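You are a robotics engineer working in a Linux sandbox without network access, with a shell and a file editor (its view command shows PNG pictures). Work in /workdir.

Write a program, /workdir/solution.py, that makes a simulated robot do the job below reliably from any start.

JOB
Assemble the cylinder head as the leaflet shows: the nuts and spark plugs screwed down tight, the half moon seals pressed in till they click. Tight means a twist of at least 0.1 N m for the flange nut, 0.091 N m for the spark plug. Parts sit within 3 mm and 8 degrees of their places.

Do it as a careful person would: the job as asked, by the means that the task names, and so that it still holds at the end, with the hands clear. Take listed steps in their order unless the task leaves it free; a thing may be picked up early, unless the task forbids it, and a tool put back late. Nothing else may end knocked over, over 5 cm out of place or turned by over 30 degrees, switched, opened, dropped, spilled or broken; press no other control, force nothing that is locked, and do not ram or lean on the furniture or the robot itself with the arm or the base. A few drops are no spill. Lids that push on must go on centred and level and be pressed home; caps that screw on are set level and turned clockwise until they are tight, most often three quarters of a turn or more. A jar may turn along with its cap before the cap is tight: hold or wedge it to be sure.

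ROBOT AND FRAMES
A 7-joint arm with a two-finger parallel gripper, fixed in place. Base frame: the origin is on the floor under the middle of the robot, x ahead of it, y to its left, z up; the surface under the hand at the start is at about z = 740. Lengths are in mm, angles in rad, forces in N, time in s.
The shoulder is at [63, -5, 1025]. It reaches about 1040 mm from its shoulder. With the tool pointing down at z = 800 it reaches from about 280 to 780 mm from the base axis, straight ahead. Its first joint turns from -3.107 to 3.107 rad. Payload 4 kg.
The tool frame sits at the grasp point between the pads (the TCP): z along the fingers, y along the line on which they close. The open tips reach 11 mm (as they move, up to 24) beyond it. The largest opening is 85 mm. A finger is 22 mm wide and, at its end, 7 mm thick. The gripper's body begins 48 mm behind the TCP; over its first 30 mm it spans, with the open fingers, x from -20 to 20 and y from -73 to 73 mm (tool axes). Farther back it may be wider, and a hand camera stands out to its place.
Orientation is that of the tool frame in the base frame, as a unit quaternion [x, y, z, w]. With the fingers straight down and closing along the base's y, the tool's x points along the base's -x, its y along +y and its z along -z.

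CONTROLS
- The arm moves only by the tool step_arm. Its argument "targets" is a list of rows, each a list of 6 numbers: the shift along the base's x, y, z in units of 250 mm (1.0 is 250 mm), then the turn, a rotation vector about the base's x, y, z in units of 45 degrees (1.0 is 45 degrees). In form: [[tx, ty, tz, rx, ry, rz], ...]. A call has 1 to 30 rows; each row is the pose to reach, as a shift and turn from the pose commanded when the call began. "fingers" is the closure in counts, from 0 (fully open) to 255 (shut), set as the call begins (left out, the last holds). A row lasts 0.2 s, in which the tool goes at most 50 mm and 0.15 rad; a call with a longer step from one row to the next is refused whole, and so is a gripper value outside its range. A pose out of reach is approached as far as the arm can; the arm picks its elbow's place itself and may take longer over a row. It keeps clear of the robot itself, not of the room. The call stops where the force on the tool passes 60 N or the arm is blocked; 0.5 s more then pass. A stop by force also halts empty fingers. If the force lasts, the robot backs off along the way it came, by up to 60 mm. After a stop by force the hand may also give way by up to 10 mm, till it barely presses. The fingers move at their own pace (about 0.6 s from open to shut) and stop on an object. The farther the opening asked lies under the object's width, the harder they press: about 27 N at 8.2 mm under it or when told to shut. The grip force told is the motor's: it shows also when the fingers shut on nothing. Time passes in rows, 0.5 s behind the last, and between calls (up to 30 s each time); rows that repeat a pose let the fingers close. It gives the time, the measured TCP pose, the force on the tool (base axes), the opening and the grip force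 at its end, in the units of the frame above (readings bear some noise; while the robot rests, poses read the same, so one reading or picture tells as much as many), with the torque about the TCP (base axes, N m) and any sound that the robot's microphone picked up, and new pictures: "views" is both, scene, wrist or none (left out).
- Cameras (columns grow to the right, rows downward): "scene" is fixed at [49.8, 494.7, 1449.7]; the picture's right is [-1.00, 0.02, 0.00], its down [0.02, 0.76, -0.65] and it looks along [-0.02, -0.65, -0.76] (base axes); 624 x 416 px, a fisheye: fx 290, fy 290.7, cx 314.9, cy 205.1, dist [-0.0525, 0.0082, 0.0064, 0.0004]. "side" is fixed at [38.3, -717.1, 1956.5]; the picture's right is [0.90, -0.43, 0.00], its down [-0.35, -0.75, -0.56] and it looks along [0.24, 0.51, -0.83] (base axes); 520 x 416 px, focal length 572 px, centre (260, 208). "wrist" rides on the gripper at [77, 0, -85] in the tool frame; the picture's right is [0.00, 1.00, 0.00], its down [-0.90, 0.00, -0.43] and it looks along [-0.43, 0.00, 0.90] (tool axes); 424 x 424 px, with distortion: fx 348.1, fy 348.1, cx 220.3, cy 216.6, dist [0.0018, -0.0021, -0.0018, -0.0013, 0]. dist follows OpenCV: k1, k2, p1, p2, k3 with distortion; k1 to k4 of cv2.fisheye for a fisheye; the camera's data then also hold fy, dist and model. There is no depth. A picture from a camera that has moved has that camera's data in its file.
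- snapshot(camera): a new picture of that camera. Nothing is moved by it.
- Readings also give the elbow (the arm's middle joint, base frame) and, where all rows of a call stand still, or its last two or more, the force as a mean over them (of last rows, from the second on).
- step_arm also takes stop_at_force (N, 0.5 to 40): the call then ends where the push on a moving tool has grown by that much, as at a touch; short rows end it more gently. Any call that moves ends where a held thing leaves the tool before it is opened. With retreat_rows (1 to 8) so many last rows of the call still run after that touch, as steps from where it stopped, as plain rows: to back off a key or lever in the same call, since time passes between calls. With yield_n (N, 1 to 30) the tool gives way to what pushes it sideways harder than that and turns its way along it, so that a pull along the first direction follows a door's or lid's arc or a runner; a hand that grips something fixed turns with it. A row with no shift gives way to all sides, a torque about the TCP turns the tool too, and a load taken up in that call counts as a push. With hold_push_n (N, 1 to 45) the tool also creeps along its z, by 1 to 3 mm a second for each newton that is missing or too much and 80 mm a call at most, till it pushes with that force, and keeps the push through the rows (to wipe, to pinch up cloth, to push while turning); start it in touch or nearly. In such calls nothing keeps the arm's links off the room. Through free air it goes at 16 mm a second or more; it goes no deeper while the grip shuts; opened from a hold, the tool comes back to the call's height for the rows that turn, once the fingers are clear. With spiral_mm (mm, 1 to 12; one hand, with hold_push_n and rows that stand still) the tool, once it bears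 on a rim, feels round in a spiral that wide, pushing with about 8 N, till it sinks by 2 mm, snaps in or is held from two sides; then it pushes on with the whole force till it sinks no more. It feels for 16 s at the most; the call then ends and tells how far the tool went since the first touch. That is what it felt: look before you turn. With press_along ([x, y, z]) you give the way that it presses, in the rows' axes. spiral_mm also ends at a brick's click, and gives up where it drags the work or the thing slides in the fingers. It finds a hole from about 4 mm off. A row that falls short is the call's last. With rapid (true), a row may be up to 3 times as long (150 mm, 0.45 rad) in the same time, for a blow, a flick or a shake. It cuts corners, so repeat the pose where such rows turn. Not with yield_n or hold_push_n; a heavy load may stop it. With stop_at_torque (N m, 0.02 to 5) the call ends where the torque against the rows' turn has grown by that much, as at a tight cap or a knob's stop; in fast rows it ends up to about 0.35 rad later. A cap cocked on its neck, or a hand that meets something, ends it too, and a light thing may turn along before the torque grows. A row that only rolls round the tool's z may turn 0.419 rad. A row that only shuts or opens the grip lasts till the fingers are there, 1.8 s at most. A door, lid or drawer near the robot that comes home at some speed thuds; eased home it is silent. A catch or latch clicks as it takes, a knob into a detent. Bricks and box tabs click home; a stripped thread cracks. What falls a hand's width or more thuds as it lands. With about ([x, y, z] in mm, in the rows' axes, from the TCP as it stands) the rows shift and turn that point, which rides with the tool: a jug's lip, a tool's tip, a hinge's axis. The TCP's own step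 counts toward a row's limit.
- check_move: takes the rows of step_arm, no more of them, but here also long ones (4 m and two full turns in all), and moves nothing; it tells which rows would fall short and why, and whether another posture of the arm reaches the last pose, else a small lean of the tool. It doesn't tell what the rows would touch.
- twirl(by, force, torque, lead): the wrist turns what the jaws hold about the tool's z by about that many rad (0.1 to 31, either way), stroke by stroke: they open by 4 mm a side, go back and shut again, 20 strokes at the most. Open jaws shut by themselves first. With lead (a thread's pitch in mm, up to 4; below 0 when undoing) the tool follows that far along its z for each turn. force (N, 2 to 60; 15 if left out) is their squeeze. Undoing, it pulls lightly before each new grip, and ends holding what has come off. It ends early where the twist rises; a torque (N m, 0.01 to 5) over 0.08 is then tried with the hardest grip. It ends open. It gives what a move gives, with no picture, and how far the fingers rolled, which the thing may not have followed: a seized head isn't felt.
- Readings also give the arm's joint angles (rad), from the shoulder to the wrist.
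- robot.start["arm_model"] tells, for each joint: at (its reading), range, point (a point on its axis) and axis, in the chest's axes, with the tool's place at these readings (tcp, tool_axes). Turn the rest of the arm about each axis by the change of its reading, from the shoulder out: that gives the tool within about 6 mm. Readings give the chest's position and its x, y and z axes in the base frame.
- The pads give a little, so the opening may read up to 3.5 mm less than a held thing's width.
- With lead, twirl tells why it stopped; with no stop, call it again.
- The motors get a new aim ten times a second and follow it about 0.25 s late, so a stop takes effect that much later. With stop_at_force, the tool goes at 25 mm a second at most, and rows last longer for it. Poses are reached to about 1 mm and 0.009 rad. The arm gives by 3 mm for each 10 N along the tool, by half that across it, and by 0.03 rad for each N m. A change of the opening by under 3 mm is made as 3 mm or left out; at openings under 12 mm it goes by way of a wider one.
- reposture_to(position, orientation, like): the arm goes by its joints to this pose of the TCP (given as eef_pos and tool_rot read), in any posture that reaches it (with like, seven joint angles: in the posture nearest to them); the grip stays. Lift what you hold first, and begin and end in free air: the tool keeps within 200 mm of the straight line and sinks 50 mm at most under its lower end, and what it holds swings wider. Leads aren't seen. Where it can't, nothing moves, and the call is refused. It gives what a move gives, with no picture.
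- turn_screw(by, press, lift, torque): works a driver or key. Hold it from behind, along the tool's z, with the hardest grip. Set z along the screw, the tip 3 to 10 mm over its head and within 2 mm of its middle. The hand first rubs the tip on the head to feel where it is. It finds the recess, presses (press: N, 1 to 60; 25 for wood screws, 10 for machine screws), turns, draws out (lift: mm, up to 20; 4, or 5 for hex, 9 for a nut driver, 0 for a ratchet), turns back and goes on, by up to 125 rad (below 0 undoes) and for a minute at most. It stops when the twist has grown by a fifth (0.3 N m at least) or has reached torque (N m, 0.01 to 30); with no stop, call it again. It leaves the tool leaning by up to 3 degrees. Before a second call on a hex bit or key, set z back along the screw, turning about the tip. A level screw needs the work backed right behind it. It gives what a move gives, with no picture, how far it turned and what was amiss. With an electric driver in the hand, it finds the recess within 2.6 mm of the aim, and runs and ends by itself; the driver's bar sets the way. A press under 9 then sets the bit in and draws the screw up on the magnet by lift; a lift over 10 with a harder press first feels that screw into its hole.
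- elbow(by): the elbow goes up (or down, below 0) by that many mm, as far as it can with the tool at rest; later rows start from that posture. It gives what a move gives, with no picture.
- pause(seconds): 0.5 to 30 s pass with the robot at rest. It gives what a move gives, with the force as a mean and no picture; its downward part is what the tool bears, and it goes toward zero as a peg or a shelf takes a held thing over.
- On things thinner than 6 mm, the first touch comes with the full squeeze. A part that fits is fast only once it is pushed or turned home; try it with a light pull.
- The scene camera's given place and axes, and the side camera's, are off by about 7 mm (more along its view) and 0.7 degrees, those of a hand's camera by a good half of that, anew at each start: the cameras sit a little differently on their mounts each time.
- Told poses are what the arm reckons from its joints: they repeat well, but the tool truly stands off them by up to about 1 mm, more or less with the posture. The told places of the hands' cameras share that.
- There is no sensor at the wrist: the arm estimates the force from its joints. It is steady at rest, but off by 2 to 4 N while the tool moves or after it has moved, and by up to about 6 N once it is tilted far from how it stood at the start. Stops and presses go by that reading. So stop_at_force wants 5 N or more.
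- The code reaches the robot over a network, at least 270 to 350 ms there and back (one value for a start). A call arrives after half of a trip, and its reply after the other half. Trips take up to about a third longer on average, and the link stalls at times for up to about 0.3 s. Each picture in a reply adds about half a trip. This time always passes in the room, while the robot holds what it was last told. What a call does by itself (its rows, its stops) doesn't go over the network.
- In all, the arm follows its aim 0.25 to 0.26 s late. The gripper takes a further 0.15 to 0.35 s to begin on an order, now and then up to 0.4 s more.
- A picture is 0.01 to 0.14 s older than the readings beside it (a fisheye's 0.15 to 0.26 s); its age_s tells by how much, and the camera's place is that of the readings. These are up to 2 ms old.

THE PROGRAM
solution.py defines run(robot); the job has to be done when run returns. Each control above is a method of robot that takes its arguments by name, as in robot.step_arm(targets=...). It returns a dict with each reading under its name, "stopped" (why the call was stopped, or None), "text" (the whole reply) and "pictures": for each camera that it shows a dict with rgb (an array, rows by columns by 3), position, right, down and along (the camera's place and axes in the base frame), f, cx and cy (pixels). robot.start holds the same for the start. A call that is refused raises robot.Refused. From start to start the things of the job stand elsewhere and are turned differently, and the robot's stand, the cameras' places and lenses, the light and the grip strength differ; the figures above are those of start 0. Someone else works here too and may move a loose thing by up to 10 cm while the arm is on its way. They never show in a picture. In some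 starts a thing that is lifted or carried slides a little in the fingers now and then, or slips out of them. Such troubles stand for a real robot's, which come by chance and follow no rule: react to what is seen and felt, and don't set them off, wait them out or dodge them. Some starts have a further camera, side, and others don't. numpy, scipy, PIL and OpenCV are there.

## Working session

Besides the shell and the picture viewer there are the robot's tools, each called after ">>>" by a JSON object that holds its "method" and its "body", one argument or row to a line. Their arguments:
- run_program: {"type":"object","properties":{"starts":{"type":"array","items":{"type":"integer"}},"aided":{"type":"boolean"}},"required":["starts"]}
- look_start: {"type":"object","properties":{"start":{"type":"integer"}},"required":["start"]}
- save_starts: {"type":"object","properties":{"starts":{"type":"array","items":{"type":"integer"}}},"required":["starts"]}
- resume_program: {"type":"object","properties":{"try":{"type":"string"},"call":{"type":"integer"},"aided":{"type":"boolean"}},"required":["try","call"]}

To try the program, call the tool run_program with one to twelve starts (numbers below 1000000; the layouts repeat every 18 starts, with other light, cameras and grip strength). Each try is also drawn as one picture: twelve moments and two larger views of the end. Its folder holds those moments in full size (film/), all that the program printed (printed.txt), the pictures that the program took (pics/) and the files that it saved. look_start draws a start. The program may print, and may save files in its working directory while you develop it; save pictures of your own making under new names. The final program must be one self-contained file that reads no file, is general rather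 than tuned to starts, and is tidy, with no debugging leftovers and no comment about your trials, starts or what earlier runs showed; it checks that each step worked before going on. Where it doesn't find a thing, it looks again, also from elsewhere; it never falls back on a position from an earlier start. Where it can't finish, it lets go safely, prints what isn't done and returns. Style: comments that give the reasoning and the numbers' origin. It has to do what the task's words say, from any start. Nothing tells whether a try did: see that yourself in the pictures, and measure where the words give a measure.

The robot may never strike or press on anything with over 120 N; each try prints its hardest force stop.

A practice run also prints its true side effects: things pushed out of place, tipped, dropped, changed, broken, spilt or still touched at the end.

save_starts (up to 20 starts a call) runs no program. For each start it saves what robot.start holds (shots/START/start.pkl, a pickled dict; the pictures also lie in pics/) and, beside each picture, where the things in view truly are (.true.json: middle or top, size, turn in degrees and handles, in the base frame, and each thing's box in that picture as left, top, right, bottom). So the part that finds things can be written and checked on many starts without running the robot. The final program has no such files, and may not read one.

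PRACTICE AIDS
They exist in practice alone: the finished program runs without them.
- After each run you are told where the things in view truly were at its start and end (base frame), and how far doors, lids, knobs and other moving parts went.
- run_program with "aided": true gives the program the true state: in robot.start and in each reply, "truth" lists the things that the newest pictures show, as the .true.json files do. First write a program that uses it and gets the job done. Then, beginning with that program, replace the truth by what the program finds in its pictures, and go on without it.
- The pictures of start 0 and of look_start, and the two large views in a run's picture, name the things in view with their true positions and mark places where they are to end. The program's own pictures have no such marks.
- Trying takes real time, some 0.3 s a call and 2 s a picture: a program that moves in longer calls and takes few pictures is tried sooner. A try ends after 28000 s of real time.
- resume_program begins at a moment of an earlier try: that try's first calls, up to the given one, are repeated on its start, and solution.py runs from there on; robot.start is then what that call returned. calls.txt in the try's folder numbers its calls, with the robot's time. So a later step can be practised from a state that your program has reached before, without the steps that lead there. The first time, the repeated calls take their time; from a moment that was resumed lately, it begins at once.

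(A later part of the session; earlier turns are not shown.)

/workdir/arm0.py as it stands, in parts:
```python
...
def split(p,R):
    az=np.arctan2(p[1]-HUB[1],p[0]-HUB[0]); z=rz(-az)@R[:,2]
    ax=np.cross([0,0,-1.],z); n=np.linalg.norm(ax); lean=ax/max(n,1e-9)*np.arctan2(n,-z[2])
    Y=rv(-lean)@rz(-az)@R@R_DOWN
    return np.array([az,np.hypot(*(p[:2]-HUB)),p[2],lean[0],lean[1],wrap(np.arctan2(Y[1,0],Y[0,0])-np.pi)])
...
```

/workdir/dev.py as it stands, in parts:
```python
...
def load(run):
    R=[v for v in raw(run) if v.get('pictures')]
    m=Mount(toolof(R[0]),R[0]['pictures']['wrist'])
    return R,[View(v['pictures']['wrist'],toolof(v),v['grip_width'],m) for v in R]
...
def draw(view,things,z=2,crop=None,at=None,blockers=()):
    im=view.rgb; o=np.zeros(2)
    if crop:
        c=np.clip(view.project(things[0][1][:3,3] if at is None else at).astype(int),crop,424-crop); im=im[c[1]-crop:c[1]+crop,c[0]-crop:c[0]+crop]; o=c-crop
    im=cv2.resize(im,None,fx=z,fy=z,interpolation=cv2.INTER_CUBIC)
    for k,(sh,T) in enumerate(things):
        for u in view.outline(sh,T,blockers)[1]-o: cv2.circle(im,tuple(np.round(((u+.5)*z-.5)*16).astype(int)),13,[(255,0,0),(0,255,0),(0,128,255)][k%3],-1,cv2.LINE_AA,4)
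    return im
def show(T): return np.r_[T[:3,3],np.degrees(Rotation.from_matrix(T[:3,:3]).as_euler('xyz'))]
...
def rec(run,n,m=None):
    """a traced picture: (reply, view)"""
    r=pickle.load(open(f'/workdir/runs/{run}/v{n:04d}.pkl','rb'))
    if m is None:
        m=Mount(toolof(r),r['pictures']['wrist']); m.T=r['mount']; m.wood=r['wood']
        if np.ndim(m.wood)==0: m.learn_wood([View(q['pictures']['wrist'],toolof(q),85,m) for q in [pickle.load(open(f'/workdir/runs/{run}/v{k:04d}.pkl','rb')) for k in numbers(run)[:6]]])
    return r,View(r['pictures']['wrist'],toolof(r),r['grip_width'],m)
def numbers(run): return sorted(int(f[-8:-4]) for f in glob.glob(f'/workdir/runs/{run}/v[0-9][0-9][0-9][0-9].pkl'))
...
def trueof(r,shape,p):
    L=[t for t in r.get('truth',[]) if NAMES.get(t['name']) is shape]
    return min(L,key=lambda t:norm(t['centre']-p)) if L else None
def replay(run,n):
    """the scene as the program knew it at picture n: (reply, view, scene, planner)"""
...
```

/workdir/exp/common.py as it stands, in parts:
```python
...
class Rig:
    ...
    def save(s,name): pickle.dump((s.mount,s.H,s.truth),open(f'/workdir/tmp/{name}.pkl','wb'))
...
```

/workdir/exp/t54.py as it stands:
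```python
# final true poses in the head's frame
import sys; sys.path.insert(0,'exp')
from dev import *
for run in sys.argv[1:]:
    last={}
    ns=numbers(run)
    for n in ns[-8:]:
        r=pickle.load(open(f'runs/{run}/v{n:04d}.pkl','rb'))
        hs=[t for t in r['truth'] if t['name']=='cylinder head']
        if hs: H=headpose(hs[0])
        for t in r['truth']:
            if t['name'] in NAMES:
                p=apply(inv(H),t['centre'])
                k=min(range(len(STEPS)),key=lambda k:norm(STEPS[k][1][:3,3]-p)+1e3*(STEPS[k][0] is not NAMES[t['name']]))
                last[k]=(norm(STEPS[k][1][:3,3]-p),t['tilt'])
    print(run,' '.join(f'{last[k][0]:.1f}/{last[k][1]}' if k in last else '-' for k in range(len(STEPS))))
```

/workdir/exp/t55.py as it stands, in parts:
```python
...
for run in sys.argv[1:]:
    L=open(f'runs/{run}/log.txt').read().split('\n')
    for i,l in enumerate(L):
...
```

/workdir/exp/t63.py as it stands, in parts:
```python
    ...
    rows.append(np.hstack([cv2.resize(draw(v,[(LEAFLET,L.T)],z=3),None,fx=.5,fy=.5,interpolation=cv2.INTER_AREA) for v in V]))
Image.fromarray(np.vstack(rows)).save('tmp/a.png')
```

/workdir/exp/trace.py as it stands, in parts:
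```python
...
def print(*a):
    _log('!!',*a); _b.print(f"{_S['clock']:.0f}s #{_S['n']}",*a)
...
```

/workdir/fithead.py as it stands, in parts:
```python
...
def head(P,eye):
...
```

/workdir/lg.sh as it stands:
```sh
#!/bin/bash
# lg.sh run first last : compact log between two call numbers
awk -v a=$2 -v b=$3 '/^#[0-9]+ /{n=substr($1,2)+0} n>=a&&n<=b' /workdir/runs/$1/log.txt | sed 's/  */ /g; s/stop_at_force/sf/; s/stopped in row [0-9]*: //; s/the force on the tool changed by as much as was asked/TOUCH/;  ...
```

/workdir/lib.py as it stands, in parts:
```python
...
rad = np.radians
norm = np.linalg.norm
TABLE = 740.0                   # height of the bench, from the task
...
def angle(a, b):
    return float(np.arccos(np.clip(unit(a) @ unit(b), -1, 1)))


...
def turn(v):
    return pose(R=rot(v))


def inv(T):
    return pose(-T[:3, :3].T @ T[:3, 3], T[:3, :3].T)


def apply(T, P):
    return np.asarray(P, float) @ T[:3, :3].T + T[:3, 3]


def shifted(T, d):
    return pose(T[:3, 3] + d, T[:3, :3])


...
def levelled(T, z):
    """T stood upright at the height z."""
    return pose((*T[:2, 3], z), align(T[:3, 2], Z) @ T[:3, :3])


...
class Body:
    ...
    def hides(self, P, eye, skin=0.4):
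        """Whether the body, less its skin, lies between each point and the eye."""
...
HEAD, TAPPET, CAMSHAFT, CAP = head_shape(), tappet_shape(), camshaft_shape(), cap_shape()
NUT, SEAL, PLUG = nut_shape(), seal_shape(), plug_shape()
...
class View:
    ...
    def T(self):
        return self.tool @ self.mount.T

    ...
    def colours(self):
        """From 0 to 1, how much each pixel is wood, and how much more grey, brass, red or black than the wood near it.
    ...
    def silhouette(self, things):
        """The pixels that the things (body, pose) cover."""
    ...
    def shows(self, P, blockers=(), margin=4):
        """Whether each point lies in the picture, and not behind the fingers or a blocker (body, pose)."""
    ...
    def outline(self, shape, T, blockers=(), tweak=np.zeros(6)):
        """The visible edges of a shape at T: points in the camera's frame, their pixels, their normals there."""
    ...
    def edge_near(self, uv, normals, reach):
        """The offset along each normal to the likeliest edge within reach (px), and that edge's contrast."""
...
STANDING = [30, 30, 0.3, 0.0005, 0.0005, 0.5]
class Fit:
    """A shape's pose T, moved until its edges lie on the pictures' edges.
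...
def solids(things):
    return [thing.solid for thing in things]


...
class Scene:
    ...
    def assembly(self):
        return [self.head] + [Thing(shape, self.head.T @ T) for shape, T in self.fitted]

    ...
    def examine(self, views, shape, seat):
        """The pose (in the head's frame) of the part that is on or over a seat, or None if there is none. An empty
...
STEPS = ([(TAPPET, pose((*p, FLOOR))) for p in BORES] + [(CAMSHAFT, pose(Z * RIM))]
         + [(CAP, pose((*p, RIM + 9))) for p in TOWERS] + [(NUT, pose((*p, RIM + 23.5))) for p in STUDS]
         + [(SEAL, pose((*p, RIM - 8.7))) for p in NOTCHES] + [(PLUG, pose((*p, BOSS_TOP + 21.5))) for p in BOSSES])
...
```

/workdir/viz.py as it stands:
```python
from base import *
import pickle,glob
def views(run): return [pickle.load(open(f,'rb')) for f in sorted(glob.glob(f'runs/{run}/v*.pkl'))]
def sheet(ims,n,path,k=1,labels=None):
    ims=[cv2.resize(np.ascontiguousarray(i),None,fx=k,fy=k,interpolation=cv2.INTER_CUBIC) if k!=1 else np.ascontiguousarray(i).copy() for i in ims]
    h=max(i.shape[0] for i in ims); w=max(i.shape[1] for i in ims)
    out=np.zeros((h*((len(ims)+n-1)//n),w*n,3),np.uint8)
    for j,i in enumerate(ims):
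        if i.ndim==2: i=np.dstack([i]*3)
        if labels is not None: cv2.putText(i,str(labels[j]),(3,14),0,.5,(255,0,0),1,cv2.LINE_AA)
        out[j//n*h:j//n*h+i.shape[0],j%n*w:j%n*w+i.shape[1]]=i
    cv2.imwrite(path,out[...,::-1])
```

>>> {"method": "run_program", "body": {
  "starts": [211,212,213,214,215,216],
  "aided": true
}}

```text
start 211: the program ran to its end; ended at 1876 s after 292 calls; force stops 0; side effects: none; picture: runs/048_start211/film.png
truly, at the start (base frame, mm): cylinder head middle [437.0, -59.0, 803.0], turned -85.0 degrees; bucket tappet middle [411.0, 291.0, 761.0], turned -95.0 degrees; bucket tappet middle [404.0, 221.0, 761.0], turned -95.0 degrees; bucket tappet middle [454.0, 283.0, 761.0], turned 5.0 degrees; bucket tappet middle [469.0, 215.0, 761.0], turned -95.0 degrees; camshaft middle [450.0, -285.0, 781.0], turned 0.0 degrees; cam bearing cap middle [496.0, -506.0, 749.0], turned 109.0 degrees; cam bearing cap middle [392.0, -369.0, 758.0], turned 93.0 degrees; spark plug middle [336.0, 297.0, 782.0], turned -95.0 degrees; spark plug middle [329.0, 228.0, 782.0], turned -95.0 degrees; half moon seal middle [514.0, 141.0, 749.0], turned -157.0 degrees; half moon seal middle [489.0, 351.0, 749.0], turned -160.0 degrees; cylinder head leaflet middle [722.0, 7.0, 873.0], turned -90.0 degrees; camshaft board middle [450.0, -340.0, 760.0], turned -90.0 degrees; tappet board middle [442.0, 252.0, 755.0], turned -95.0 degrees
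truly, at the end (base frame, mm): cylinder head middle [437.0, -59.0, 803.0], turned -85.0 degrees; bucket tappet middle [452.0, 46.0, 813.0], turned -33.0 degrees; bucket tappet middle [469.0, -160.0, 813.0], turned 140.0 degrees; bucket tappet middle [465.0, -104.0, 813.0], turned -120.0 degrees; bucket tappet middle [457.0, -10.0, 813.0], turned 153.0 degrees; camshaft middle [461.0, -58.0, 838.0], turned 95.0 degrees; cam bearing cap middle [467.0, -132.0, 847.0], turned 95.0 degrees; cam bearing cap middle [455.0, 18.0, 847.0], turned 95.0 degrees; flange nut middle [479.0, 20.0, 862.0], turned -135.0 degrees; flange nut middle [430.0, 16.0, 862.0], turned 47.0 degrees; flange nut middle [442.0, -134.0, 862.0], turned -29.0 degrees; flange nut middle [492.0, -130.0, 862.0], turned 166.0 degrees; spark plug middle [380.0, -124.0, 827.0], turned -175.0 degrees; spark plug middle [370.0, -4.0, 827.0], turned -145.0 degrees; half moon seal middle [473.0, -207.0, 830.0], turned -85.0 degrees; half moon seal middle [448.0, 93.0, 830.0], turned -85.0 degrees
1874s #291 The cylinder head is assembled.
1876s #292 end

start 212: the program ran to its end; ended at 1908 s after 297 calls; force stops 0; side effects: none; picture: runs/048_start212/film.png
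truly, at the start (base frame, mm): cylinder head middle [380.0, 401.0, 803.0], turned -34.0 degrees; bucket tappet middle [115.0, 594.0, 761.0], turned -47.0 degrees; bucket tappet middle [156.0, 572.0, 761.0], turned 118.0 degrees; bucket tappet middle [162.0, 639.0, 761.0], turned -47.0 degrees; bucket tappet middle [210.0, 588.0, 761.0], turned -47.0 degrees; camshaft middle [526.0, 210.0, 781.0], turned 45.0 degrees; cam bearing cap middle [361.0, 211.0, 749.0], turned 22.0 degrees; cam bearing cap middle [784.0, 147.0, 749.0], turned 85.0 degrees; flange nut middle [587.0, 178.0, 754.0], turned -45.0 degrees; flange nut middle [706.0, 215.0, 754.0], turned 48.0 degrees; flange nut middle [462.0, 64.0, 749.0], turned 66.0 degrees; flange nut middle [585.0, 98.0, 754.0], turned 170.0 degrees; spark plug middle [60.0, 542.0, 782.0], turned -47.0 degrees; spark plug middle [108.0, 492.0, 782.0], turned -47.0 degrees; half moon seal middle [61.0, 605.0, 758.0], turned -147.0 degrees; half moon seal middle [167.0, 393.0, 749.0], turned 177.0 degrees
truly, at the end (base frame, mm): cylinder head middle [380.0, 401.0, 803.0], turned -33.0 degrees; bucket tappet middle [433.0, 395.0, 813.0], turned -157.0 degrees; bucket tappet middle [354.0, 447.0, 813.0], turned 149.0 degrees; bucket tappet middle [308.0, 478.0, 813.0], turned 20.0 degrees; bucket tappet middle [480.0, 365.0, 813.0], turned -157.0 degrees; camshaft middle [394.0, 421.0, 838.0], turned 147.0 degrees; cam bearing cap middle [331.0, 463.0, 847.0], turned 146.0 degrees; cam bearing cap middle [457.0, 380.0, 847.0], turned 146.0 degrees; flange nut middle [470.0, 401.0, 862.0], turned -83.0 degrees; flange nut middle [345.0, 484.0, 862.0], turned 98.0 degrees; flange nut middle [317.0, 442.0, 862.0], turned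 -19.0 degrees; flange nut middle [442.0, 359.0, 862.0], turned 159.0 degrees; spark plug middle [296.0, 383.0, 827.0], turned -94.0 degrees; spark plug middle [396.0, 317.0, 827.0], turned -63.0 degrees; half moon seal middle [268.0, 505.0, 830.0], turned 147.0 degrees; half moon seal middle [520.0, 338.0, 830.0], turned 147.0 degrees
1904s #296 The cylinder head is assembled.
1907s #297 end

start 213: the program ran to its end; ended at 2136 s after 359 calls; force stops 0; side effects: none; picture: runs/048_start213/film.png
truly, at the start (base frame, mm): cylinder head middle [439.0, 294.0, 803.0], turned -47.0 degrees; bucket tappet middle [214.0, 527.0, 761.0], turned -100.0 degrees; bucket tappet middle [240.0, 488.0, 761.0], turned -45.0 degrees; bucket tappet middle [237.0, 583.0, 761.0], turned -45.0 degrees; bucket tappet middle [286.0, 534.0, 761.0], turned -45.0 degrees; camshaft middle [624.0, 151.0, 781.0], turned 47.0 degrees; cam bearing cap middle [677.0, -41.0, 749.0], turned 65.0 degrees; cam bearing cap middle [765.0, 129.0, 758.0], turned -134.0 degrees; flange nut middle [706.0, 134.0, 754.0], turned 133.0 degrees; flange nut middle [427.0, 123.0, 745.0], turned 137.0 degrees; flange nut middle [619.0, 27.0, 754.0], turned 57.0 degrees; flange nut middle [859.0, 175.0, 745.0], turned -70.0 degrees; spark plug middle [138.0, 484.0, 782.0], turned -45.0 degrees; spark plug middle [187.0, 435.0, 782.0], turned -45.0 degrees; half moon seal middle [213.0, 353.0, 749.0], turned 22.0 degrees; half moon seal middle [489.0, 461.0, 749.0], turned -129.0 degrees
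truly, at the end (base frame, mm): cylinder head middle [439.0, 294.0, 803.0], turned -47.0 degrees; bucket tappet middle [424.0, 345.0, 813.0], turned -52.0 degrees; bucket tappet middle [488.0, 275.0, 813.0], turned -161.0 degrees; bucket tappet middle [387.0, 387.0, 813.0], turned 17.0 degrees; bucket tappet middle [526.0, 235.0, 813.0], turned 122.0 degrees; camshaft middle [456.0, 311.0, 838.0], turned 133.0 degrees; cam bearing cap middle [405.0, 366.0, 847.0], turned 133.0 degrees; cam bearing cap middle [507.0, 255.0, 847.0], turned 133.0 degrees; flange nut middle [387.0, 349.0, 862.0], turned -155.0 degrees; flange nut middle [526.0, 272.0, 862.0], turned 84.0 degrees; flange nut middle [489.0, 238.0, 862.0], turned 26.0 degrees; flange nut middle [424.0, 383.0, 862.0], turned -155.0 degrees; spark plug middle [353.0, 296.0, 827.0], turned -77.0 degrees; spark plug middle [434.0, 208.0, 827.0], turned -78.0 degrees; half moon seal middle [354.0, 422.0, 830.0], turned -48.0 degrees; half moon seal middle [559.0, 199.0, 830.0], turned 132.0 degrees
200s #51 Trying again: the jaws did not shut on the tappet as they should.
485s #130 Trying again: the bearing cap slipped out of the jaws.
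1668s #283 Trying again: the half moon seal slipped out of the jaws.
2133s #358 The cylinder head is assembled.
2136s #359 end

start 214: the program ran to its end; ended at 1985 s after 312 calls; force stops 0; side effects: none; picture: runs/048_start214/film.png
truly, at the start (base frame, mm): cylinder head middle [512.0, 277.0, 803.0], turned -44.0 degrees; bucket tappet middle [226.0, 502.0, 761.0], turned -45.0 degrees; bucket tappet middle [276.0, 453.0, 761.0], turned -45.0 degrees; bucket tappet middle [301.0, 538.0, 761.0], turned -141.0 degrees; bucket tappet middle [322.0, 499.0, 761.0], turned -45.0 degrees; camshaft middle [661.0, 117.0, 781.0], turned 45.0 degrees; cam bearing cap middle [438.0, 132.0, 749.0], turned 95.0 degrees; cam bearing cap middle [905.0, 172.0, 749.0], turned 136.0 degrees; flange nut middle [725.0, 65.0, 754.0], turned -153.0 degrees; flange nut middle [553.0, -29.0, 745.0], turned 12.0 degrees; flange nut middle [785.0, -39.0, 745.0], turned 55.0 degrees; flange nut middle [626.0, 327.0, 745.0], turned -56.0 degrees; spark plug middle [173.0, 449.0, 782.0], turned -45.0 degrees; spark plug middle [223.0, 400.0, 782.0], turned -45.0 degrees; half moon seal middle [204.0, 578.0, 749.0], turned 145.0 degrees; half moon seal middle [185.0, 344.0, 749.0], turned 4.0 degrees
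truly, at the end (base frame, mm): cylinder head middle [512.0, 277.0, 803.0], turned -44.0 degrees; bucket tappet middle [454.0, 366.0, 813.0], turned -161.0 degrees; bucket tappet middle [562.0, 262.0, 813.0], turned -153.0 degrees; bucket tappet middle [603.0, 223.0, 813.0], turned 105.0 degrees; bucket tappet middle [495.0, 327.0, 813.0], turned -161.0 degrees; camshaft middle [528.0, 295.0, 838.0], turned 136.0 degrees; cam bearing cap middle [583.0, 242.0, 847.0], turned -44.0 degrees; cam bearing cap middle [475.0, 347.0, 847.0], turned 136.0 degrees; flange nut middle [492.0, 365.0, 862.0], turned -152.0 degrees; flange nut middle [600.0, 261.0, 862.0], turned 27.0 degrees; flange nut middle [565.0, 225.0, 862.0], turned 29.0 degrees; flange nut middle [457.0, 329.0, 862.0], turned 29.0 degrees; spark plug middle [426.0, 274.0, 827.0], turned -74.0 degrees; spark plug middle [512.0, 191.0, 827.0], turned -103.0 degrees; half moon seal middle [420.0, 399.0, 830.0], turned 136.0 degrees; half moon seal middle [637.0, 190.0, 830.0], turned -44.0 degrees
1983s #311 The cylinder head is assembled.
1985s #312 end

start 215: the program ran to its end; ended at 1955 s after 305 calls; force stops 0; side effects: none; picture: runs/048_start215/film.png
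truly, at the start (base frame, mm): cylinder head middle [375.0, -184.0, 803.0], turned -82.0 degrees; bucket tappet middle [355.0, 138.0, 761.0], turned 163.0 degrees; bucket tappet middle [369.0, 74.0, 761.0], turned -85.0 degrees; bucket tappet middle [427.0, 150.0, 761.0], turned -85.0 degrees; bucket tappet middle [426.0, 75.0, 761.0], turned 132.0 degrees; camshaft middle [400.0, -435.0, 781.0], turned 0.0 degrees; cam bearing cap middle [233.0, -311.0, 749.0], turned -1.0 degrees; cam bearing cap middle [450.0, -636.0, 749.0], turned 135.0 degrees; flange nut middle [420.0, -500.0, 754.0], turned -90.0 degrees; flange nut middle [519.0, -573.0, 754.0], turned -64.0 degrees; flange nut middle [276.0, -533.0, 754.0], turned -159.0 degrees; flange nut middle [368.0, -557.0, 754.0], turned 37.0 degrees; spark plug middle [288.0, 137.0, 782.0], turned -85.0 degrees; spark plug middle [295.0, 67.0, 782.0], turned -85.0 degrees; half moon seal middle [411.0, 219.0, 748.0], turned 153.0 degrees; half moon seal middle [532.0, 231.0, 749.0], turned 173.0 degrees
truly, at the end (base frame, mm): cylinder head middle [375.0, -184.0, 803.0], turned -82.0 degrees; bucket tappet middle [384.0, -78.0, 813.0], turned 56.0 degrees; bucket tappet middle [405.0, -227.0, 813.0], turned -173.0 degrees; bucket tappet middle [413.0, -282.0, 813.0], turned 178.0 degrees; bucket tappet middle [392.0, -134.0, 813.0], turned 35.0 degrees; camshaft middle [399.0, -180.0, 838.0], turned 98.0 degrees; cam bearing cap middle [409.0, -255.0, 847.0], turned -82.0 degrees; cam bearing cap middle [389.0, -106.0, 847.0], turned 98.0 degrees; flange nut middle [434.0, -251.0, 862.0], turned -69.0 degrees; flange nut middle [363.0, -110.0, 862.0], turned -8.0 degrees; flange nut middle [384.0, -258.0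, 862.0], turned -129.0 degrees; flange nut middle [413.0, -103.0, 862.0], turned 49.0 degrees; spark plug middle [322.0, -252.0, 827.0], turned -173.0 degrees; spark plug middle [305.0, -133.0, 827.0], turned -111.0 degrees; half moon seal middle [378.0, -31.0, 830.0], turned 98.0 degrees; half moon seal middle [420.0, -330.0, 830.0], turned 98.0 degrees
1952s #304 The cylinder head is assembled.
1955s #305 end

start 216: the program ran to its end; ended at 1978 s after 308 calls; force stops 0; side effects: none; picture: runs/048_start216/film.png
truly, at the start (base frame, mm): cylinder head middle [389.0, 34.0, 803.0], turned 97.0 degrees; bucket tappet middle [406.0, 336.0, 761.0], turned -175.0 degrees; bucket tappet middle [404.0, 292.0, 761.0], turned -95.0 degrees; bucket tappet middle [475.0, 357.0, 761.0], turned -95.0 degrees; bucket tappet middle [451.0, 296.0, 761.0], turned 65.0 degrees; camshaft middle [450.0, -235.0, 781.0], turned 0.0 degrees; cam bearing cap middle [284.0, -329.0, 749.0], turned 0.0 degrees; cam bearing cap middle [532.0, -311.0, 758.0], turned -112.0 degrees; flange nut middle [456.0, -331.0, 754.0], turned -54.0 degrees; flange nut middle [577.0, -358.0, 754.0], turned -117.0 degrees; flange nut middle [374.0, -426.0, 745.0], turned -72.0 degrees; flange nut middle [541.0, -83.0, 745.0], turned 86.0 degrees; spark plug middle [335.0, 369.0, 782.0], turned -95.0 degrees; spark plug middle [329.0, 299.0, 782.0], turned -95.0 degrees; half moon seal middle [524.0, 219.0, 748.0], turned -94.0 degrees; half moon seal middle [581.0, 113.0, 749.0], turned 129.0 degrees
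truly, at the end (base frame, mm): cylinder head middle [389.0, 34.0, 803.0], turned 97.0 degrees; bucket tappet middle [377.0, -71.0, 813.0], turned 47.0 degrees; bucket tappet middle [354.0, 134.0, 813.0], turned -41.0 degrees; bucket tappet middle [360.0, 78.0, 813.0], turned -44.0 degrees; bucket tappet middle [371.0, -15.0, 813.0], turned -61.0 degrees; camshaft middle [365.0, 31.0, 838.0], turned 97.0 degrees; cam bearing cap middle [356.0, 106.0, 847.0], turned 97.0 degrees; cam bearing cap middle [374.0, -43.0, 847.0], turned -83.0 degrees; flange nut middle [332.0, 103.0, 862.0], turned -12.0 degrees; flange nut middle [399.0, -40.0, 862.0], turned -136.0 degrees; flange nut middle [349.0, -46.0, 862.0], turned -72.0 degrees; flange nut middle [382.0, 109.0, 862.0], turned 111.0 degrees; spark plug middle [444.0, 101.0, 827.0], turned -141.0 degrees; spark plug middle [458.0, -18.0, 827.0], turned -135.0 degrees; half moon seal middle [383.0, -119.0, 830.0], turned 96.0 degrees; half moon seal middle [348.0, 181.0, 830.0], turned -83.0 degrees
657s #140 Trying again: the flange nut has left its place.
1464s #220 Trying again: the half moon seal slipped out of the jaws.
1465s #221 Trying again: the arm stopped: stopped in row 1: the held thing left the tool; the commanded pose is now the measured one.
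1975s #307 The cylinder head is assembled.
1977s #308 end
```

```bash
cd /workdir && ./py exp/t54.py 048_start21{1,2,3,4,5,6}; ./lg.sh 048_start216 126 165 260
```

```text
048_start211 0.6/0 0.7/0 0.7/0 0.5/0 1.2/0 1.2/0 0.3/0 1.2/0 0.5/0 0.5/0 0.7/0 1.1/0 1.0/0 0.8/0 0.3/0
048_start212 2.1/0 0.9/0 1.0/0 0.8/0 1.2/0 1.8/0 1.3/0 1.7/0 2.2/0 0.5/0 0.9/0 2.8/0 1.0/0 1.7/0 1.1/0
048_start213 1.9/0 0.8/0 0.8/0 0.7/0 1.0/0 1.1/0 0.4/0 1.3/0 1.4/0 0.5/0 0.7/0 1.9/0 0.9/0 0.9/0 0.6/0
048_start214 0.4/0 0.7/0 0.6/0 0.9/0 1.1/0 1.2/0 0.8/0 1.1/0 1.2/0 1.3/0 1.4/0 0.8/0 1.2/0 0.6/0 0.6/0
048_start215 0.5/0 0.5/0 0.2/0 1.0/0 1.0/0 1.3/0 0.3/0 0.5/0 0.6/0 0.7/0 0.9/0 1.0/0 1.0/0 0.4/0 0.5/0
048_start216 1.3/0 0.5/0 0.4/0 1.0/0 0.7/0 0.9/0 0.7/0 0.8/0 1.2/0 0.9/0 0.7/0 1.3/0 1.0/0 0.3/0 0.5/0
#126 442s go<reach_for<pick 2 {'fingers': 177} [-410.7 -164.9 58.1] F [-0.2 -0.6 0.6] w 26.4 PIC
 fit reach_for flange nut n1 d=[0.2 0.1 -0. 0.3 0.5 3.4] m0.49 seen124
#127 444s reach_for<pick 10 {'sf': 8} [-410.9 -164.1 12.2] F [0.5 -0.7 1.5] w 26.4 
#128 446s jaws<pick 1 {'fingers': 252} [-410.9 -164.3 12.2] F [0.6 -0.9 1.5] w 13.2 PIC
 in_hand: [-0.1 0. 0.1 -0. -1.3 0.2] m0.55 TRUE d=[0.6 0. -0.5] yaw -117.0 tilt 0
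#129 448s pick 3 [-410.8 -164.8 42.6] F [-0.1 0.4 0.7] w 13.2 
#130 453s go<carry_to<set_in 23 [-75.4 -24.8 147.5] F [1.1 0.5 1.1] w 13.2 PIC
 in_hand: [-0.2 -0.1 -0. -0.1 -2.3 0.3] m0.50 TRUE d=[0.1 -0. -0.8] yaw -115.0 tilt 0
 fit fit_head cylinder head n1 d=[0.1 0.1 0.2 0. 0. -0.1] m0.58 seen224
#131 455s set_in 4 {'sf': 12} [-74.9 -24.3 135.7] F [-0.9 0.7 2.2] w 13.2 
#132 457s set_in 4 {'sf': 6} [-75.2 -24.7 127.7] F [0.1 -0.7 2.6] w 13.2 TOUCH
#133 464s set_in 3 {'hold_push_n': 8, 'spiral_mm': 3, 'press_along': [0, 0, -1]} [-75.1 -24.8 127.3] F [0.2 -1.3 1.8] w 12.8 mean force: [-0.64, 0.03, 10.1] the tool went since the first touch: [-0.4, -0.1, -0.3] it sank and bears again, or is held from two si
#134 528s screw_down<fasten twirl {'by': 31.0, 'lead': 1.25, 'torque': 0.15000000000000002} [-75.2 -25.1 125.3] F [0.9 0.6 1.9] w 21.2 mean force: [-0.55, 0.68, 1.91] fingers rolled: 16.406 strokes: 6
#135 599s screw_down<fasten twirl {'by': 31.0, 'lead': 1.25, 'torque': 0.15000000000000002} [-75.3 -25.1 124.6] F [-0.3 -0.6 1.3] w 20.0 mean force: [0.46, -0.19, 1.16] fingers rolled: 15.708 strokes: 6
#136 637s screw_down<fasten twirl {'by': 31.0, 'lead': 1.25, 'torque': 0.15000000000000002} [-75.1 -24.8 124.3] F [0.4 -0.2 0.7] w 21.2 mean force: [0.14, 0.39, 0.67] fingers rolled: 5.62 strokes: 4 stopped: the twist at the wrist rose to the torque asked for
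#137 649s screw_down<fasten twirl {'by': 0.5, 'lead': 1.25, 'torque': 0.2} [-74.9 -24.8 124.7] F [-0.6 0.2 1.5] w 20.8 mean force: [-0.58, -0.4, 2.09] fingers rolled: 0.035 strokes: 2 stopped: the twist at the wrist rose to the torque asked for
#138 650s screw_down<fasten 3 [-74.7 -23.6 169.7] F [0.8 0.5 -0.1] w 20.8 
#139 654s go<look<measure_head 11 [-132.9 -21.4 251.] F [0.5 -0.9 1.5] w 85.2 PIC
#140 657s go<look<measure_head 13 [-74.5 -58.3 260.6] F [-0.7 0.2 0.6] w 85.2 PIC
 fit fit_head cylinder head n2 d=[0.2 0.2 -0.1 -0. -0. -0.1] m0.61 seen881
 measure_head: [365.1 31.4 739.9 -0. -0. 96.6] TRUE d=[0.6 -0.1 0.6] yaw 97.0 tilt 0
 examine: flange nut False 0 TRUE d=[0.5 0.3 0.6] yaw -132.0 tilt 0
!! Trying again: the flange nut has left its place.
#141 660s recover 2 [-74. -58.1 290.7] F [-0.2 0. 0.5] w 85.2 
#142 661s go<look<measure_head 4 [-85.8 -55.5 259.9] F [1.1 -0. -0.4] w 85.2 PIC
#143 666s go<look<measure_head 17 [-43.5 -19.2 260.6] F [0.9 -0.9 0.7] w 85.2 PIC
 fit fit_head cylinder head n2 d=[-0. 0.2 -0. 0. 0. 0.] m0.60 seen721
 measure_head: [365. 31.3 740. 0. 0. 96.6] TRUE d=[0.7 -0. 0.5] yaw 97.0 tilt 0
 examine: flange nut [-0.1 0.1 0.3 1.7 1.6 -16.3] 0 TRUE d=[0.6 0.3 0.5] yaw -132.0 tilt 0
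#144 670s go<reach_for<screw_down 12 {'fingers': 177} [-75. -25. 165.3] F [-0.3 1.2 0.7] w 26.4 PIC
 fit reach_for flange nut n1 d=[-0.3 0.5 0. 0.4 0.1 -4.8] m0.44 seen125
#145 672s reach_for<screw_down<fasten 9 {'sf': 8} [-74.7 -25.3 120.2] F [0.1 0.6 1.3] w 26.4 
#146 684s screw_down<fasten twirl {'by': 16.13776255020796, 'lead': 1.25, 'torque': 0.125} [-75.1 -25.5 120.2] F [0.7 0.4 0.7] w 21.2 mean force: [-0.47, 0.57, 0.59] fingers rolled: 0.035 strokes: 2 stopped: the twist at the wrist rose to the torque asked for
#147 696s screw_down<fasten twirl {'by': 0.5, 'lead': 1.25, 'torque': 0.2} [-75.2 -25.5 120.2] F [-0. 0. 0.9] w 20.4 mean force: [0.01, -0.07, 0.91] fingers rolled: 0.035 strokes: 2 stopped: the twist at the wrist rose to the torque asked for
#148 698s screw_down<fasten 4 [-75.1 -25.5 165.6] F [0.7 0.4 1.1] w 20.4 
#149 700s go<look<measure_head 6 [-85.6 -55.6 259.9] F [0.3 -0.3 0.2] w 85.2 PIC
#150 704s go<look<measure_head 17 [-43.1 -19.6 260.5] F [0.4 -0. 2.1] w 85.2 PIC
 fit fit_head cylinder head n2 d=[-0.1 0.1 0. 0. -0. 0.] m0.60 seen720
 measure_head: [364.8 31.2 740. 0. -0. 96.6] TRUE d=[0.8 0.1 0.5] yaw 97.0 tilt 0
 examine: flange nut [-0.1 0.2 0.4 1.5 0.8 33.8] 0 TRUE d=[0.7 0.5 0.5] yaw -136.0 tilt 0
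#151 709s go<look<measure_head 14 [-74.7 -7.2 260.2] F [1.1 0.4 1.8] w 85.2 PIC
#152 712s go<look<measure_head 13 [-132.8 27.8 251.5] F [0.3 -0.1 3.] w 85.2 PIC
 fit fit_head cylinder head n2 d=[0.4 -0.1 -0.1 -0. 0. 0.] m0.60 seen853
 measure_head: [364.9 31.5 739.9 -0. 0. 96.6] TRUE d=[0.8 -0.2 0.6] yaw 97.0 tilt 0
 examine: flange nut False 0 TRUE d=[50.3 5.9 0.6] yaw -136.0 tilt 0
#153 717s go<look<look_closely 13 [-459.5 38.6 74.7] F [0.1 0.7 2.] w 85.2 PIC
#154 720s go<look<look_closely 13 [-444. 27. 72.4] F [0.7 0.6 1.] w 85.2 PIC
 review: was flange nut [373. -426.3 745.1 171.4 -6.7 20.] m0.54 TRUE d=[1. 0.3 -0.1] yaw -72.0 tilt 0 
 now flange nut [373. -426. 745.5 0. 0. 20.9] m0.47 TRUE d=[1. 0. -0.5] yaw -72.0 tilt 0
 direct: (array([-0. , 0. , 22.5, 180. , 0. , -60.]), 26)
#155 724s go<reach_for<pick 11 {'fingers': 177} [-455.9 45. 49.] F [-0.3 0.6 1.9] w 26.0 PIC
 fit reach_for flange nut n1 d=[-0.5 0.3 0. 0.3 0.4 2.7] m0.43 seen124
#156 727s reach_for<pick 9 {'sf': 8} [-454.7 44.8 3.8] F [0.2 0.8 2.6] w 26.0 
#157 728s jaws<pick 1 {'fingers': 252} [-454.8 44.7 3.8] F [0.3 0.8 2.7] w 12.8 PIC
 in_hand: [-0.2 -0.1 -0. -0.1 -0.4 -0.] m0.64 TRUE d=[0.7 -0.3 0.5] yaw -69.0 tilt 0
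#158 730s pick 3 [-454.3 44.5 33.8] F [0.7 0.3 0.6] w 12.8 
#159 735s go<carry_to<set_in 21 [-75.6 26. 148.] F [0. 1.2 1.1] w 12.8 PIC
 in_hand: [-0.2 -0.1 -0.3 -0. -1.9 -0.] m0.53 TRUE d=[0.8 -0.2 0.3] yaw -53.0 tilt 1
 fit fit_head cylinder head n1 d=[0. -0.1 0.1 -0. -0. -0.1] m0.53 seen163
#160 737s set_in 4 {'sf': 12} [-74. 24.8 136.2] F [-0.6 0.2 2.] w 12.8 
#161 739s set_in 4 {'sf': 6} [-75.2 25.2 127.9] F [0.7 -0.4 1.5] w 12.8 TOUCH
#162 745s set_in 3 {'hold_push_n': 8, 'spiral_mm': 3, 'press_along': [0, 0, -1]} [-75.2 25.2 127.6] F [0.7 -0.2 1.9] w 12.8 mean force: [-1.0, 0.59, 9.09] the tool went since the first touch: [-0.1, -0.2, -0.3] it sank and bears again, or is held from two side
#163 809s screw_down<fasten twirl {'by': 31.0, 'lead': 1.25, 'torque': 0.15000000000000002} [-75.1 24.7 124.6] F [0.7 0.3 1.4] w 20.0 mean force: [-0.56, 0.73, 1.36] fingers rolled: 16.581 strokes: 6
#164 880s screw_down<fasten twirl {'by': 31.0, 'lead': 1.25, 'torque': 0.15000000000000002} [-74.6 24.8 122.3] F [0. 0.4 2.3] w 21.2 mean force: [-0.52, -0.11, 2.35] fingers rolled: 15.708 strokes: 6
#165 919s screw_down<fasten twirl {'by': 30.181458546575136, 'lead': 1.25, 'torque': 0.15000000000000002} [-75.2 24.7 121.7] F [0.3 0.2 1.5] w 20.0 mean force: [-0.09, 0.23, 1.5] fingers rolled: 5.166 strokes: 4 stopped: the twist at the wrist rose to the torq
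```

```bash
cd /workdir && ./lg.sh 048_start213 44 62 230
```

```text
#44 176s go<look<measure_head 4 [-70.5 -7.9 199.3] F [0.2 -0.7 -1.4] w 85.1 PIC
#45 181s go<look<measure_head 17 [-42.3 24.6 198.3] F [0.9 -1.5 -0.7] w 85.1 PIC
 fit fit_head cylinder head n2 d=[0.2 0. 0.1 -0. 0. -0.1] m0.70 seen947
 measure_head: [456.3 310.5 740.1 -0. 0. -47.5] TRUE d=[-0. -0.6 0.4] yaw -47.0 tilt 0
 examine: tappet [-0.3 -0.4 0. -1.6 -0.4 -0.] 0 TRUE d=[-0.7 0.1 -0.2] yaw -52.0 tilt 0
#46 184s go<look<look_closely 10 [-280. 29.5 85.] F [-2. -0.6 1.] w 84.8 PIC
#47 188s go<look<look_closely 13 [-295.2 20.8 82.6] F [1.6 -0.2 0.3] w 85.1 PIC
 review: was tappet [286.4 533.7 761.1 0.3 0.2 10.8] m0.65 TRUE d=[-0.4 0.3 -0.1] yaw -45.0 tilt 0 
 now tappet [286.5 533.4 760.7 0. 0. -36.6] m0.59 TRUE d=[-0.5 0.6 0.3] yaw -45.0 tilt 0
 direct: (array([-0. , 0. , 26.9, 180. , 0. , 105.]), 38)
#48 194s go<reach_for<pick 12 {'fingers': 141} [-279.4 25.3 69.6] F [-0.9 1.4 -0.7] w 38.4 PIC
 fit reach_for tappet n1 d=[-0.3 -0.2 -0.1 0.3 0.1 -1.2] m0.59 seen97
#49 196s reach_for<pick 9 {'sf': 8} [-279.5 25.6 23.8] F [1.9 -1.5 0.1] w 38.4 
#50 198s jaws<pick 1 {'fingers': 207} [-278.6 26.1 23.2] F [1.5 -0.6 -0.8] w 16.3 PIC
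#51 200s jaws<pick 1 {'fingers': 141} [-278.6 26.1 24.7] F [1.7 -0.7 -0.9] w 38.4
!! Trying again: the jaws did not shut on the tappet as they should.
#52 201s recover 2 [-278.5 25.6 54.9] F [-0.7 -0.7 -0.2] w 38.4 
#53 203s go<look<look_closely 3 [-278.3 -35.2 85.] F [-0.1 -0.3 -1.6] w 85.1 PIC
#54 208s go<look<look_closely 21 [-278.9 -42.2 84.5] F [-2.1 2. -1.9] w 85.1 PIC
 review: was tappet [240.7 487.9 761. 0.4 -0.6 33.4] m0.61 TRUE d=[-0.7 0.1 -0.] yaw -45.0 tilt 0 
 now tappet [240.5 487.7 760.7 0. -0. -20.9] m0.60 TRUE d=[-0.5 0.3 0.3] yaw -45.0 tilt 0
 direct: (array([0. , 0. , 26.9, 180. , 0. , 90.]), 38)
#55 216s go<reach_for<pick 20 {'fingers': 141} [-276.2 -38.7 69.8] F [-0.4 -0.3 1.3] w 38.1 PIC
 fit reach_for tappet n1 d=[0.1 -0. -0.1 0.3 -0.1 2.] m0.59 seen97
#56 219s reach_for<pick 10 {'sf': 8} [-277.3 -39.2 24.1] F [-1.7 1.6 -0.8] w 38.1 
#57 220s jaws<pick 1 {'fingers': 207} [-277.2 -39.1 23.3] F [-1.7 1.6 -0.8] w 28.2 PIC
 in_hand: [0. 0. -0.5 0.3 0.4 -0.] m0.67 TRUE d=[0. 0.1 0.3] yaw -45.0 tilt 0
#58 222s pick 3 [-277. -39. 53.7] F [-1.1 0.6 -0.5] w 28.2 
#59 228s go<carry_to<set_in 27 [47.5 -0.2 158.6] F [-0.7 -1.1 0.1] w 28.2 PIC
 in_hand: [-0.1 0. -0.6 0.2 -0.6 -0.] m0.70 TRUE d=[0.9 -0.5 0.1] yaw -161.0 tilt 0
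 fit fit_head cylinder head n1 d=[-0.7 -0.1 -0.1 -0. -0. 0.] m0.73 seen309
#60 232s set_in 14 {'sf': 12} [46.8 -0. 95.6] F [0.3 -0.9 -0.7] w 28.2 
#61 235s set_in 8 {'sf': 6} [47.6 -0.3 75.3] F [0.8 -1. 1.7] w 28.2 TOUCH
#62 237s jaws<release<fasten 1 {'fingers': 141} [47.6 -0.3 76.2] F [1. -0.9 1.3] w 37.8
```

```bash
cd /workdir && cat > exp/t65.py <<'E'
import sys; sys.path.insert(0,'exp')
from dev import *
from PIL import Image
run,a,b,k=sys.argv[1],*map(int,sys.argv[2:5])
r,v,sc,pl=replay(run,b); views=[rec(run,a)[1],v]; shape,seat=STEPS[k]
sc.head.T=Fit(HEAD,levelled(sc.head.T,TABLE),views,STANDING,(6,4,2,2),solids(sc.assembly()[1:])+[(shape.body,sc.head.T@seat)]).T
asm=sc.assembly(); spread=[1,1,4,.03,.03,.2]; best=[]
for rise in(0,3,6,9):
  for yaw in rad([0,15,30,45]):
    f=Fit(shape,sc.head.T@shifted(seat,Z*rise)@turn(Z*yaw),views,spread,(4,3,2,2),solids(asm)); print(rise,round(np.degrees(yaw)),show(inv(sc.head.T@seat)@f.T),round(f.match,2),f.seen); best.append(f)
f=max(best,key=lambda fit:fit.match - 0.01 * abs(fit.T[2, 3] - TABLE - seat[2, 3]))
print(sc.examine(views,shape,seat))
Image.fromarray(np.vstack([np.hstack([draw(v,t,z=8,crop=40,at=f.T[:3,3]) for v in views]) for t in([],[(shape,f.T)])])).save('tmp/a.png')
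E
./py exp/t65.py 048_start216 139 140 7
```

```text
0 0 [ -0.41   0.46   0.32   0.52   3.64 -11.95] 0.46 244
0 15 [-0.57  0.22  0.63  1.42  2.81 15.61] 0.41 249
0 30 [-0.31  0.26  0.23  1.85  2.14 42.2 ] 0.47 243
0 45 [-0.3   0.3   0.27  2.46  1.97 44.4 ] 0.47 242
3 0 [ -0.46   0.44   0.46   0.41   3.83 -11.64] 0.47 244
3 15 [-0.57  0.26  0.69  1.28  2.65 12.55] 0.41 246
3 30 [-0.23  0.25  0.25  1.5   2.01 41.34] 0.46 244
3 45 [-0.37  0.28  0.41  2.58  2.   44.75] 0.46 242
6 0 [-1.12  0.33  6.   -2.69 -0.38 -0.48] 0.34 245
6 15 [-0.15 -0.17  3.56  0.5   3.16  9.94] 0.33 247
6 30 [ 0.26 -0.49  3.67  2.11 -0.2  36.74] 0.37 245
6 45 [-0.79  0.05  5.28 -0.32  2.46 57.06] 0.31 247
9 0 [ 1.39  1.17  8.9   1.07 -0.79 -2.06] 0.31 244
9 15 [ 0.41 -0.45  9.51 -0.37 -1.2  17.84] 0.24 245
9 30 [ 1.57  0.39  8.6   0.37  0.46 21.4 ] 0.3 248
9 45 [ 1.29  0.49  9.23 -0.4   0.73 43.63] 0.28 244
None
```

View /workdir/tmp/a.png

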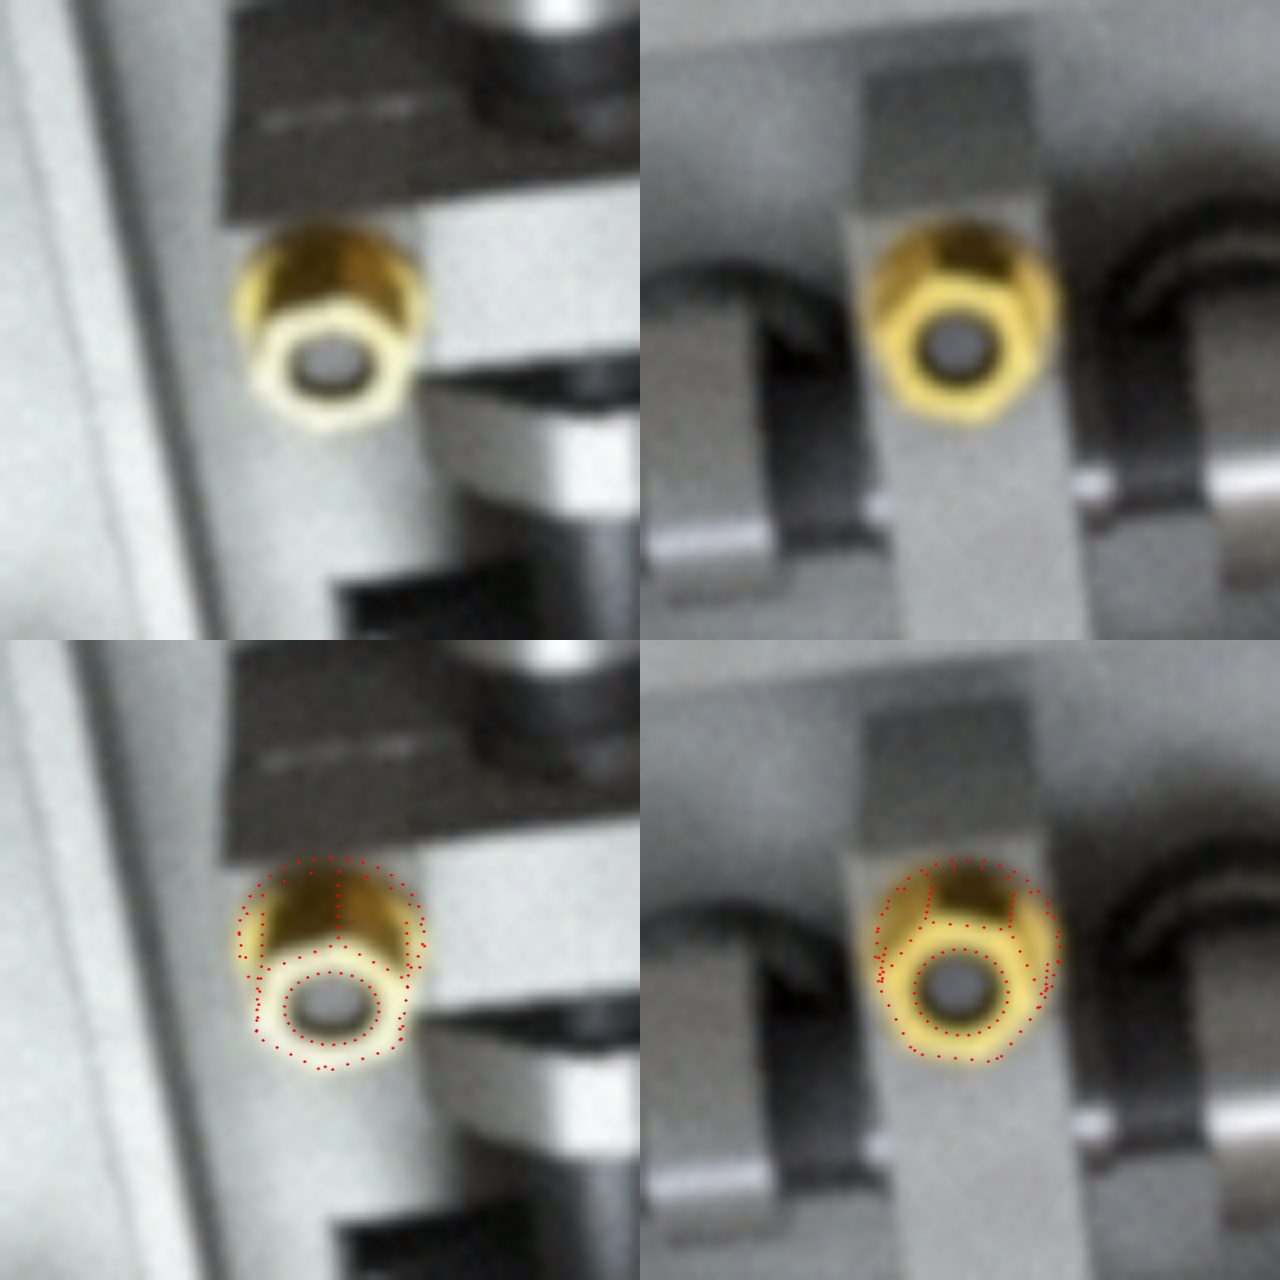

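```bash
cd /workdir && cat > exp/t66.py <<'E'
# margins of examine: each measure_head pair, on the seat looked at, before and after the part is there
import sys,os,re; sys.path.insert(0,'exp')
from dev import *
def evidence(sc,views,shape,seat):
    self=sc
    assembly, screwed = self.assembly(), shape in (NUT, PLUG)
    spread = [1, 1, 4, 0.03, 0.03, 0.2 if screwed else 0.02]
    guesses = [self.head.T @ shifted(seat, Z * rise) @ turn(Z * yaw) for rise in (0, 3, 6, 9) for yaw in (rad([0, 15, 30, 45]) if screwed else [0])]
    fits = [Fit(shape, T, views, spread, (4, 3, 2, 2), solids(assembly)) for T in guesses]
    fit = max(fits, key=lambda fit: fit.match - 0.01 * abs(fit.T[2, 3] - TABLE - seat[2, 3]))
    T, showing = inv(self.head.T) @ fit.T, [0]
    for view, thing in itertools.product(views, assembly):
        others = solids(other for other in assembly if other is not thing)
        p, uv, normals = view.outline(thing.shape, thing.T, others)
        eye = inv(self.head.T @ seat) @ view.T
        covered = shape.body.hides(apply(eye, p), eye[:3, 3], 1.0)
        if covered.any():
            offsets, contrast = view.edge_near(uv[covered], normals[covered], 2)
            showing += list(contrast * np.exp(-(offsets / 1.2) ** 2))
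    col=np.mean([v.colours[shape.colour][v.silhouette([(shape.body,fit.T)])>0].mean() for v in views])
    return fit.match,np.mean(showing),col,norm(T[:2,3]-seat[:2,3]),np.degrees(angle(T[:3,2],Z)),T[2,3]-seat[2,3]
out=[]
for run in sys.argv[2:]:
    run=os.path.basename(run); N=numbers(run); n=0
    for l in open(f'runs/{run}/log.txt'):
        if l[0]=='#': n=int(l.split()[0][1:])
        if l.startswith('   examine'):
            r,v,sc,pl=replay(run,n); k=len(sc.fitted); views=[rec(run,N[N.index(n)-1])[1],v]; shape,seat=STEPS[k]
            sc.head.T=Fit(HEAD,levelled(sc.head.T,TABLE),views,STANDING,(6,4,2,2),solids(sc.assembly()[1:])+[(shape.body,sc.head.T@seat)]).T
            for j in (k,k+1):
                if j<len(STEPS) and STEPS[j][0] is shape:
                    p=apply(sc.head.T,STEPS[j][1][:3,3])
                    if not all(w.shows(np.array([p+Z*8]),margin=25)[0] for w in views): continue
                    t=trueof(r,shape,p); there=t is not None and norm(t['centre']-p)<4
                    out.append((run,n,shape.name,there,j==k,*evidence(sc,views,shape,STEPS[j][1])))
pickle.dump(out,open(sys.argv[1],'wb'))
E
(timeout 570 ./py exp/t66.py tmp/x1.pkl runs/048* runs/045* runs/039* > tmp/o1.txt 2>&1 & timeout 570 ./py exp/t66.py tmp/x2.pkl runs/047* runs/040* runs/038* > tmp/o2.txt 2>&1; wait); tail -3 tmp/o1.txt tmp/o2.txt
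cat > tmp/s.py <<'E'
import pickle,numpy as np
np.set_printoptions(precision=2,suppress=True,linewidth=200)
D=pickle.load(open('tmp/x1.pkl','rb'))+pickle.load(open('tmp/x2.pkl','rb'))
for name in dict.fromkeys(d[2] for d in D):
    for there in (True,False):
        A=np.array([d[5:] for d in D if d[2]==name and d[3]==there])
        if len(A):
            s=A[:,0]-.5*A[:,1]; q=[0,2,10,50,90,100]
            print(name,there,len(A),'score',np.percentile(s,q),'match',np.percentile(A[:,0],[0,50,100]),'show',np.percentile(A[:,1],[0,50,100]),'col',np.percentile(A[:,2],[0,50,100]),'off',A[:,3].max().round(1),'tilt',A[:,4].max().round(1),'dz',np.percentile(A[:,5],[0,100]))
E
./py tmp/s.py
```

```text
tappet True 144 score [0.39 0.45 0.49 0.58 0.65 0.68] match [0.43 0.62 0.73] show [0.02 0.08 0.14] col [0.95 1.   1.  ] off 1.1 tilt 2.7 dz [-1.99  1.06]
tappet False 108 score [-0.24 -0.21 -0.15  0.01  0.14  0.2 ] match [0.14 0.36 0.57] show [0.44 0.72 0.9 ] col [0.95 1.   1.  ] off 2.8 tilt 6.4 dz [-8.61  0.74]
camshaft True 36 score [0.36 0.38 0.42 0.49 0.56 0.59] match [0.47 0.6  0.71] show [0.19 0.24 0.28] col [0.92 0.99 1.  ] off 1.0 tilt 1.5 dz [-0.26  0.75]
bearing cap True 70 score [0.45 0.46 0.49 0.61 0.67 0.74] match [0.53 0.69 0.8 ] show [0.08 0.17 0.3 ] col [0.94 0.99 1.  ] off 1.1 tilt 7.7 dz [-0.86  2.65]
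bearing cap False 1 score [0.01 0.01 0.01 0.01 0.01 0.01] match [0.34 0.34 0.34] show [0.67 0.67 0.67] col [0.96 0.96 0.96] off 0.9 tilt 2.7 dz [-0.29 -0.29]
flange nut True 125 score [0.26 0.29 0.35 0.44 0.49 0.53] match [0.47 0.68 0.8 ] show [0.34 0.49 0.6 ] col [0.28 0.58 0.71] off 0.7 tilt 4.1 dz [-0.55  1.94]
flange nut False 170 score [-0.14 -0.1  -0.04  0.04  0.09  0.45] match [0.24 0.37 0.72] show [0.4  0.67 0.81] col [0.   0.   0.68] off 2.6 tilt 4.1 dz [-4.69  9.08]
half moon seal True 60 score [0.56 0.58 0.62 0.7  0.77 0.83] match [0.61 0.79 0.89] show [0.02 0.15 0.33] col [0.08 0.67 0.91] off 0.9 tilt 3.2 dz [-1.5   1.25]
spark plug True 60 score [0.35 0.41 0.42 0.5  0.55 0.58] match [0.5  0.64 0.75] show [0.18 0.28 0.39] col [0.72 0.92 0.98] off 0.6 tilt 0.7 dz [-0.87  0.87]
spark plug False 17 score [-0.24 -0.24 -0.24 -0.16 -0.1  -0.08] match [0.12 0.16 0.22] show [0.41 0.65 0.82] col [0.56 0.77 0.95] off 2.2 tilt 4.9 dz [-1.76  1.92]tail: option used in invalid context -- 3
```

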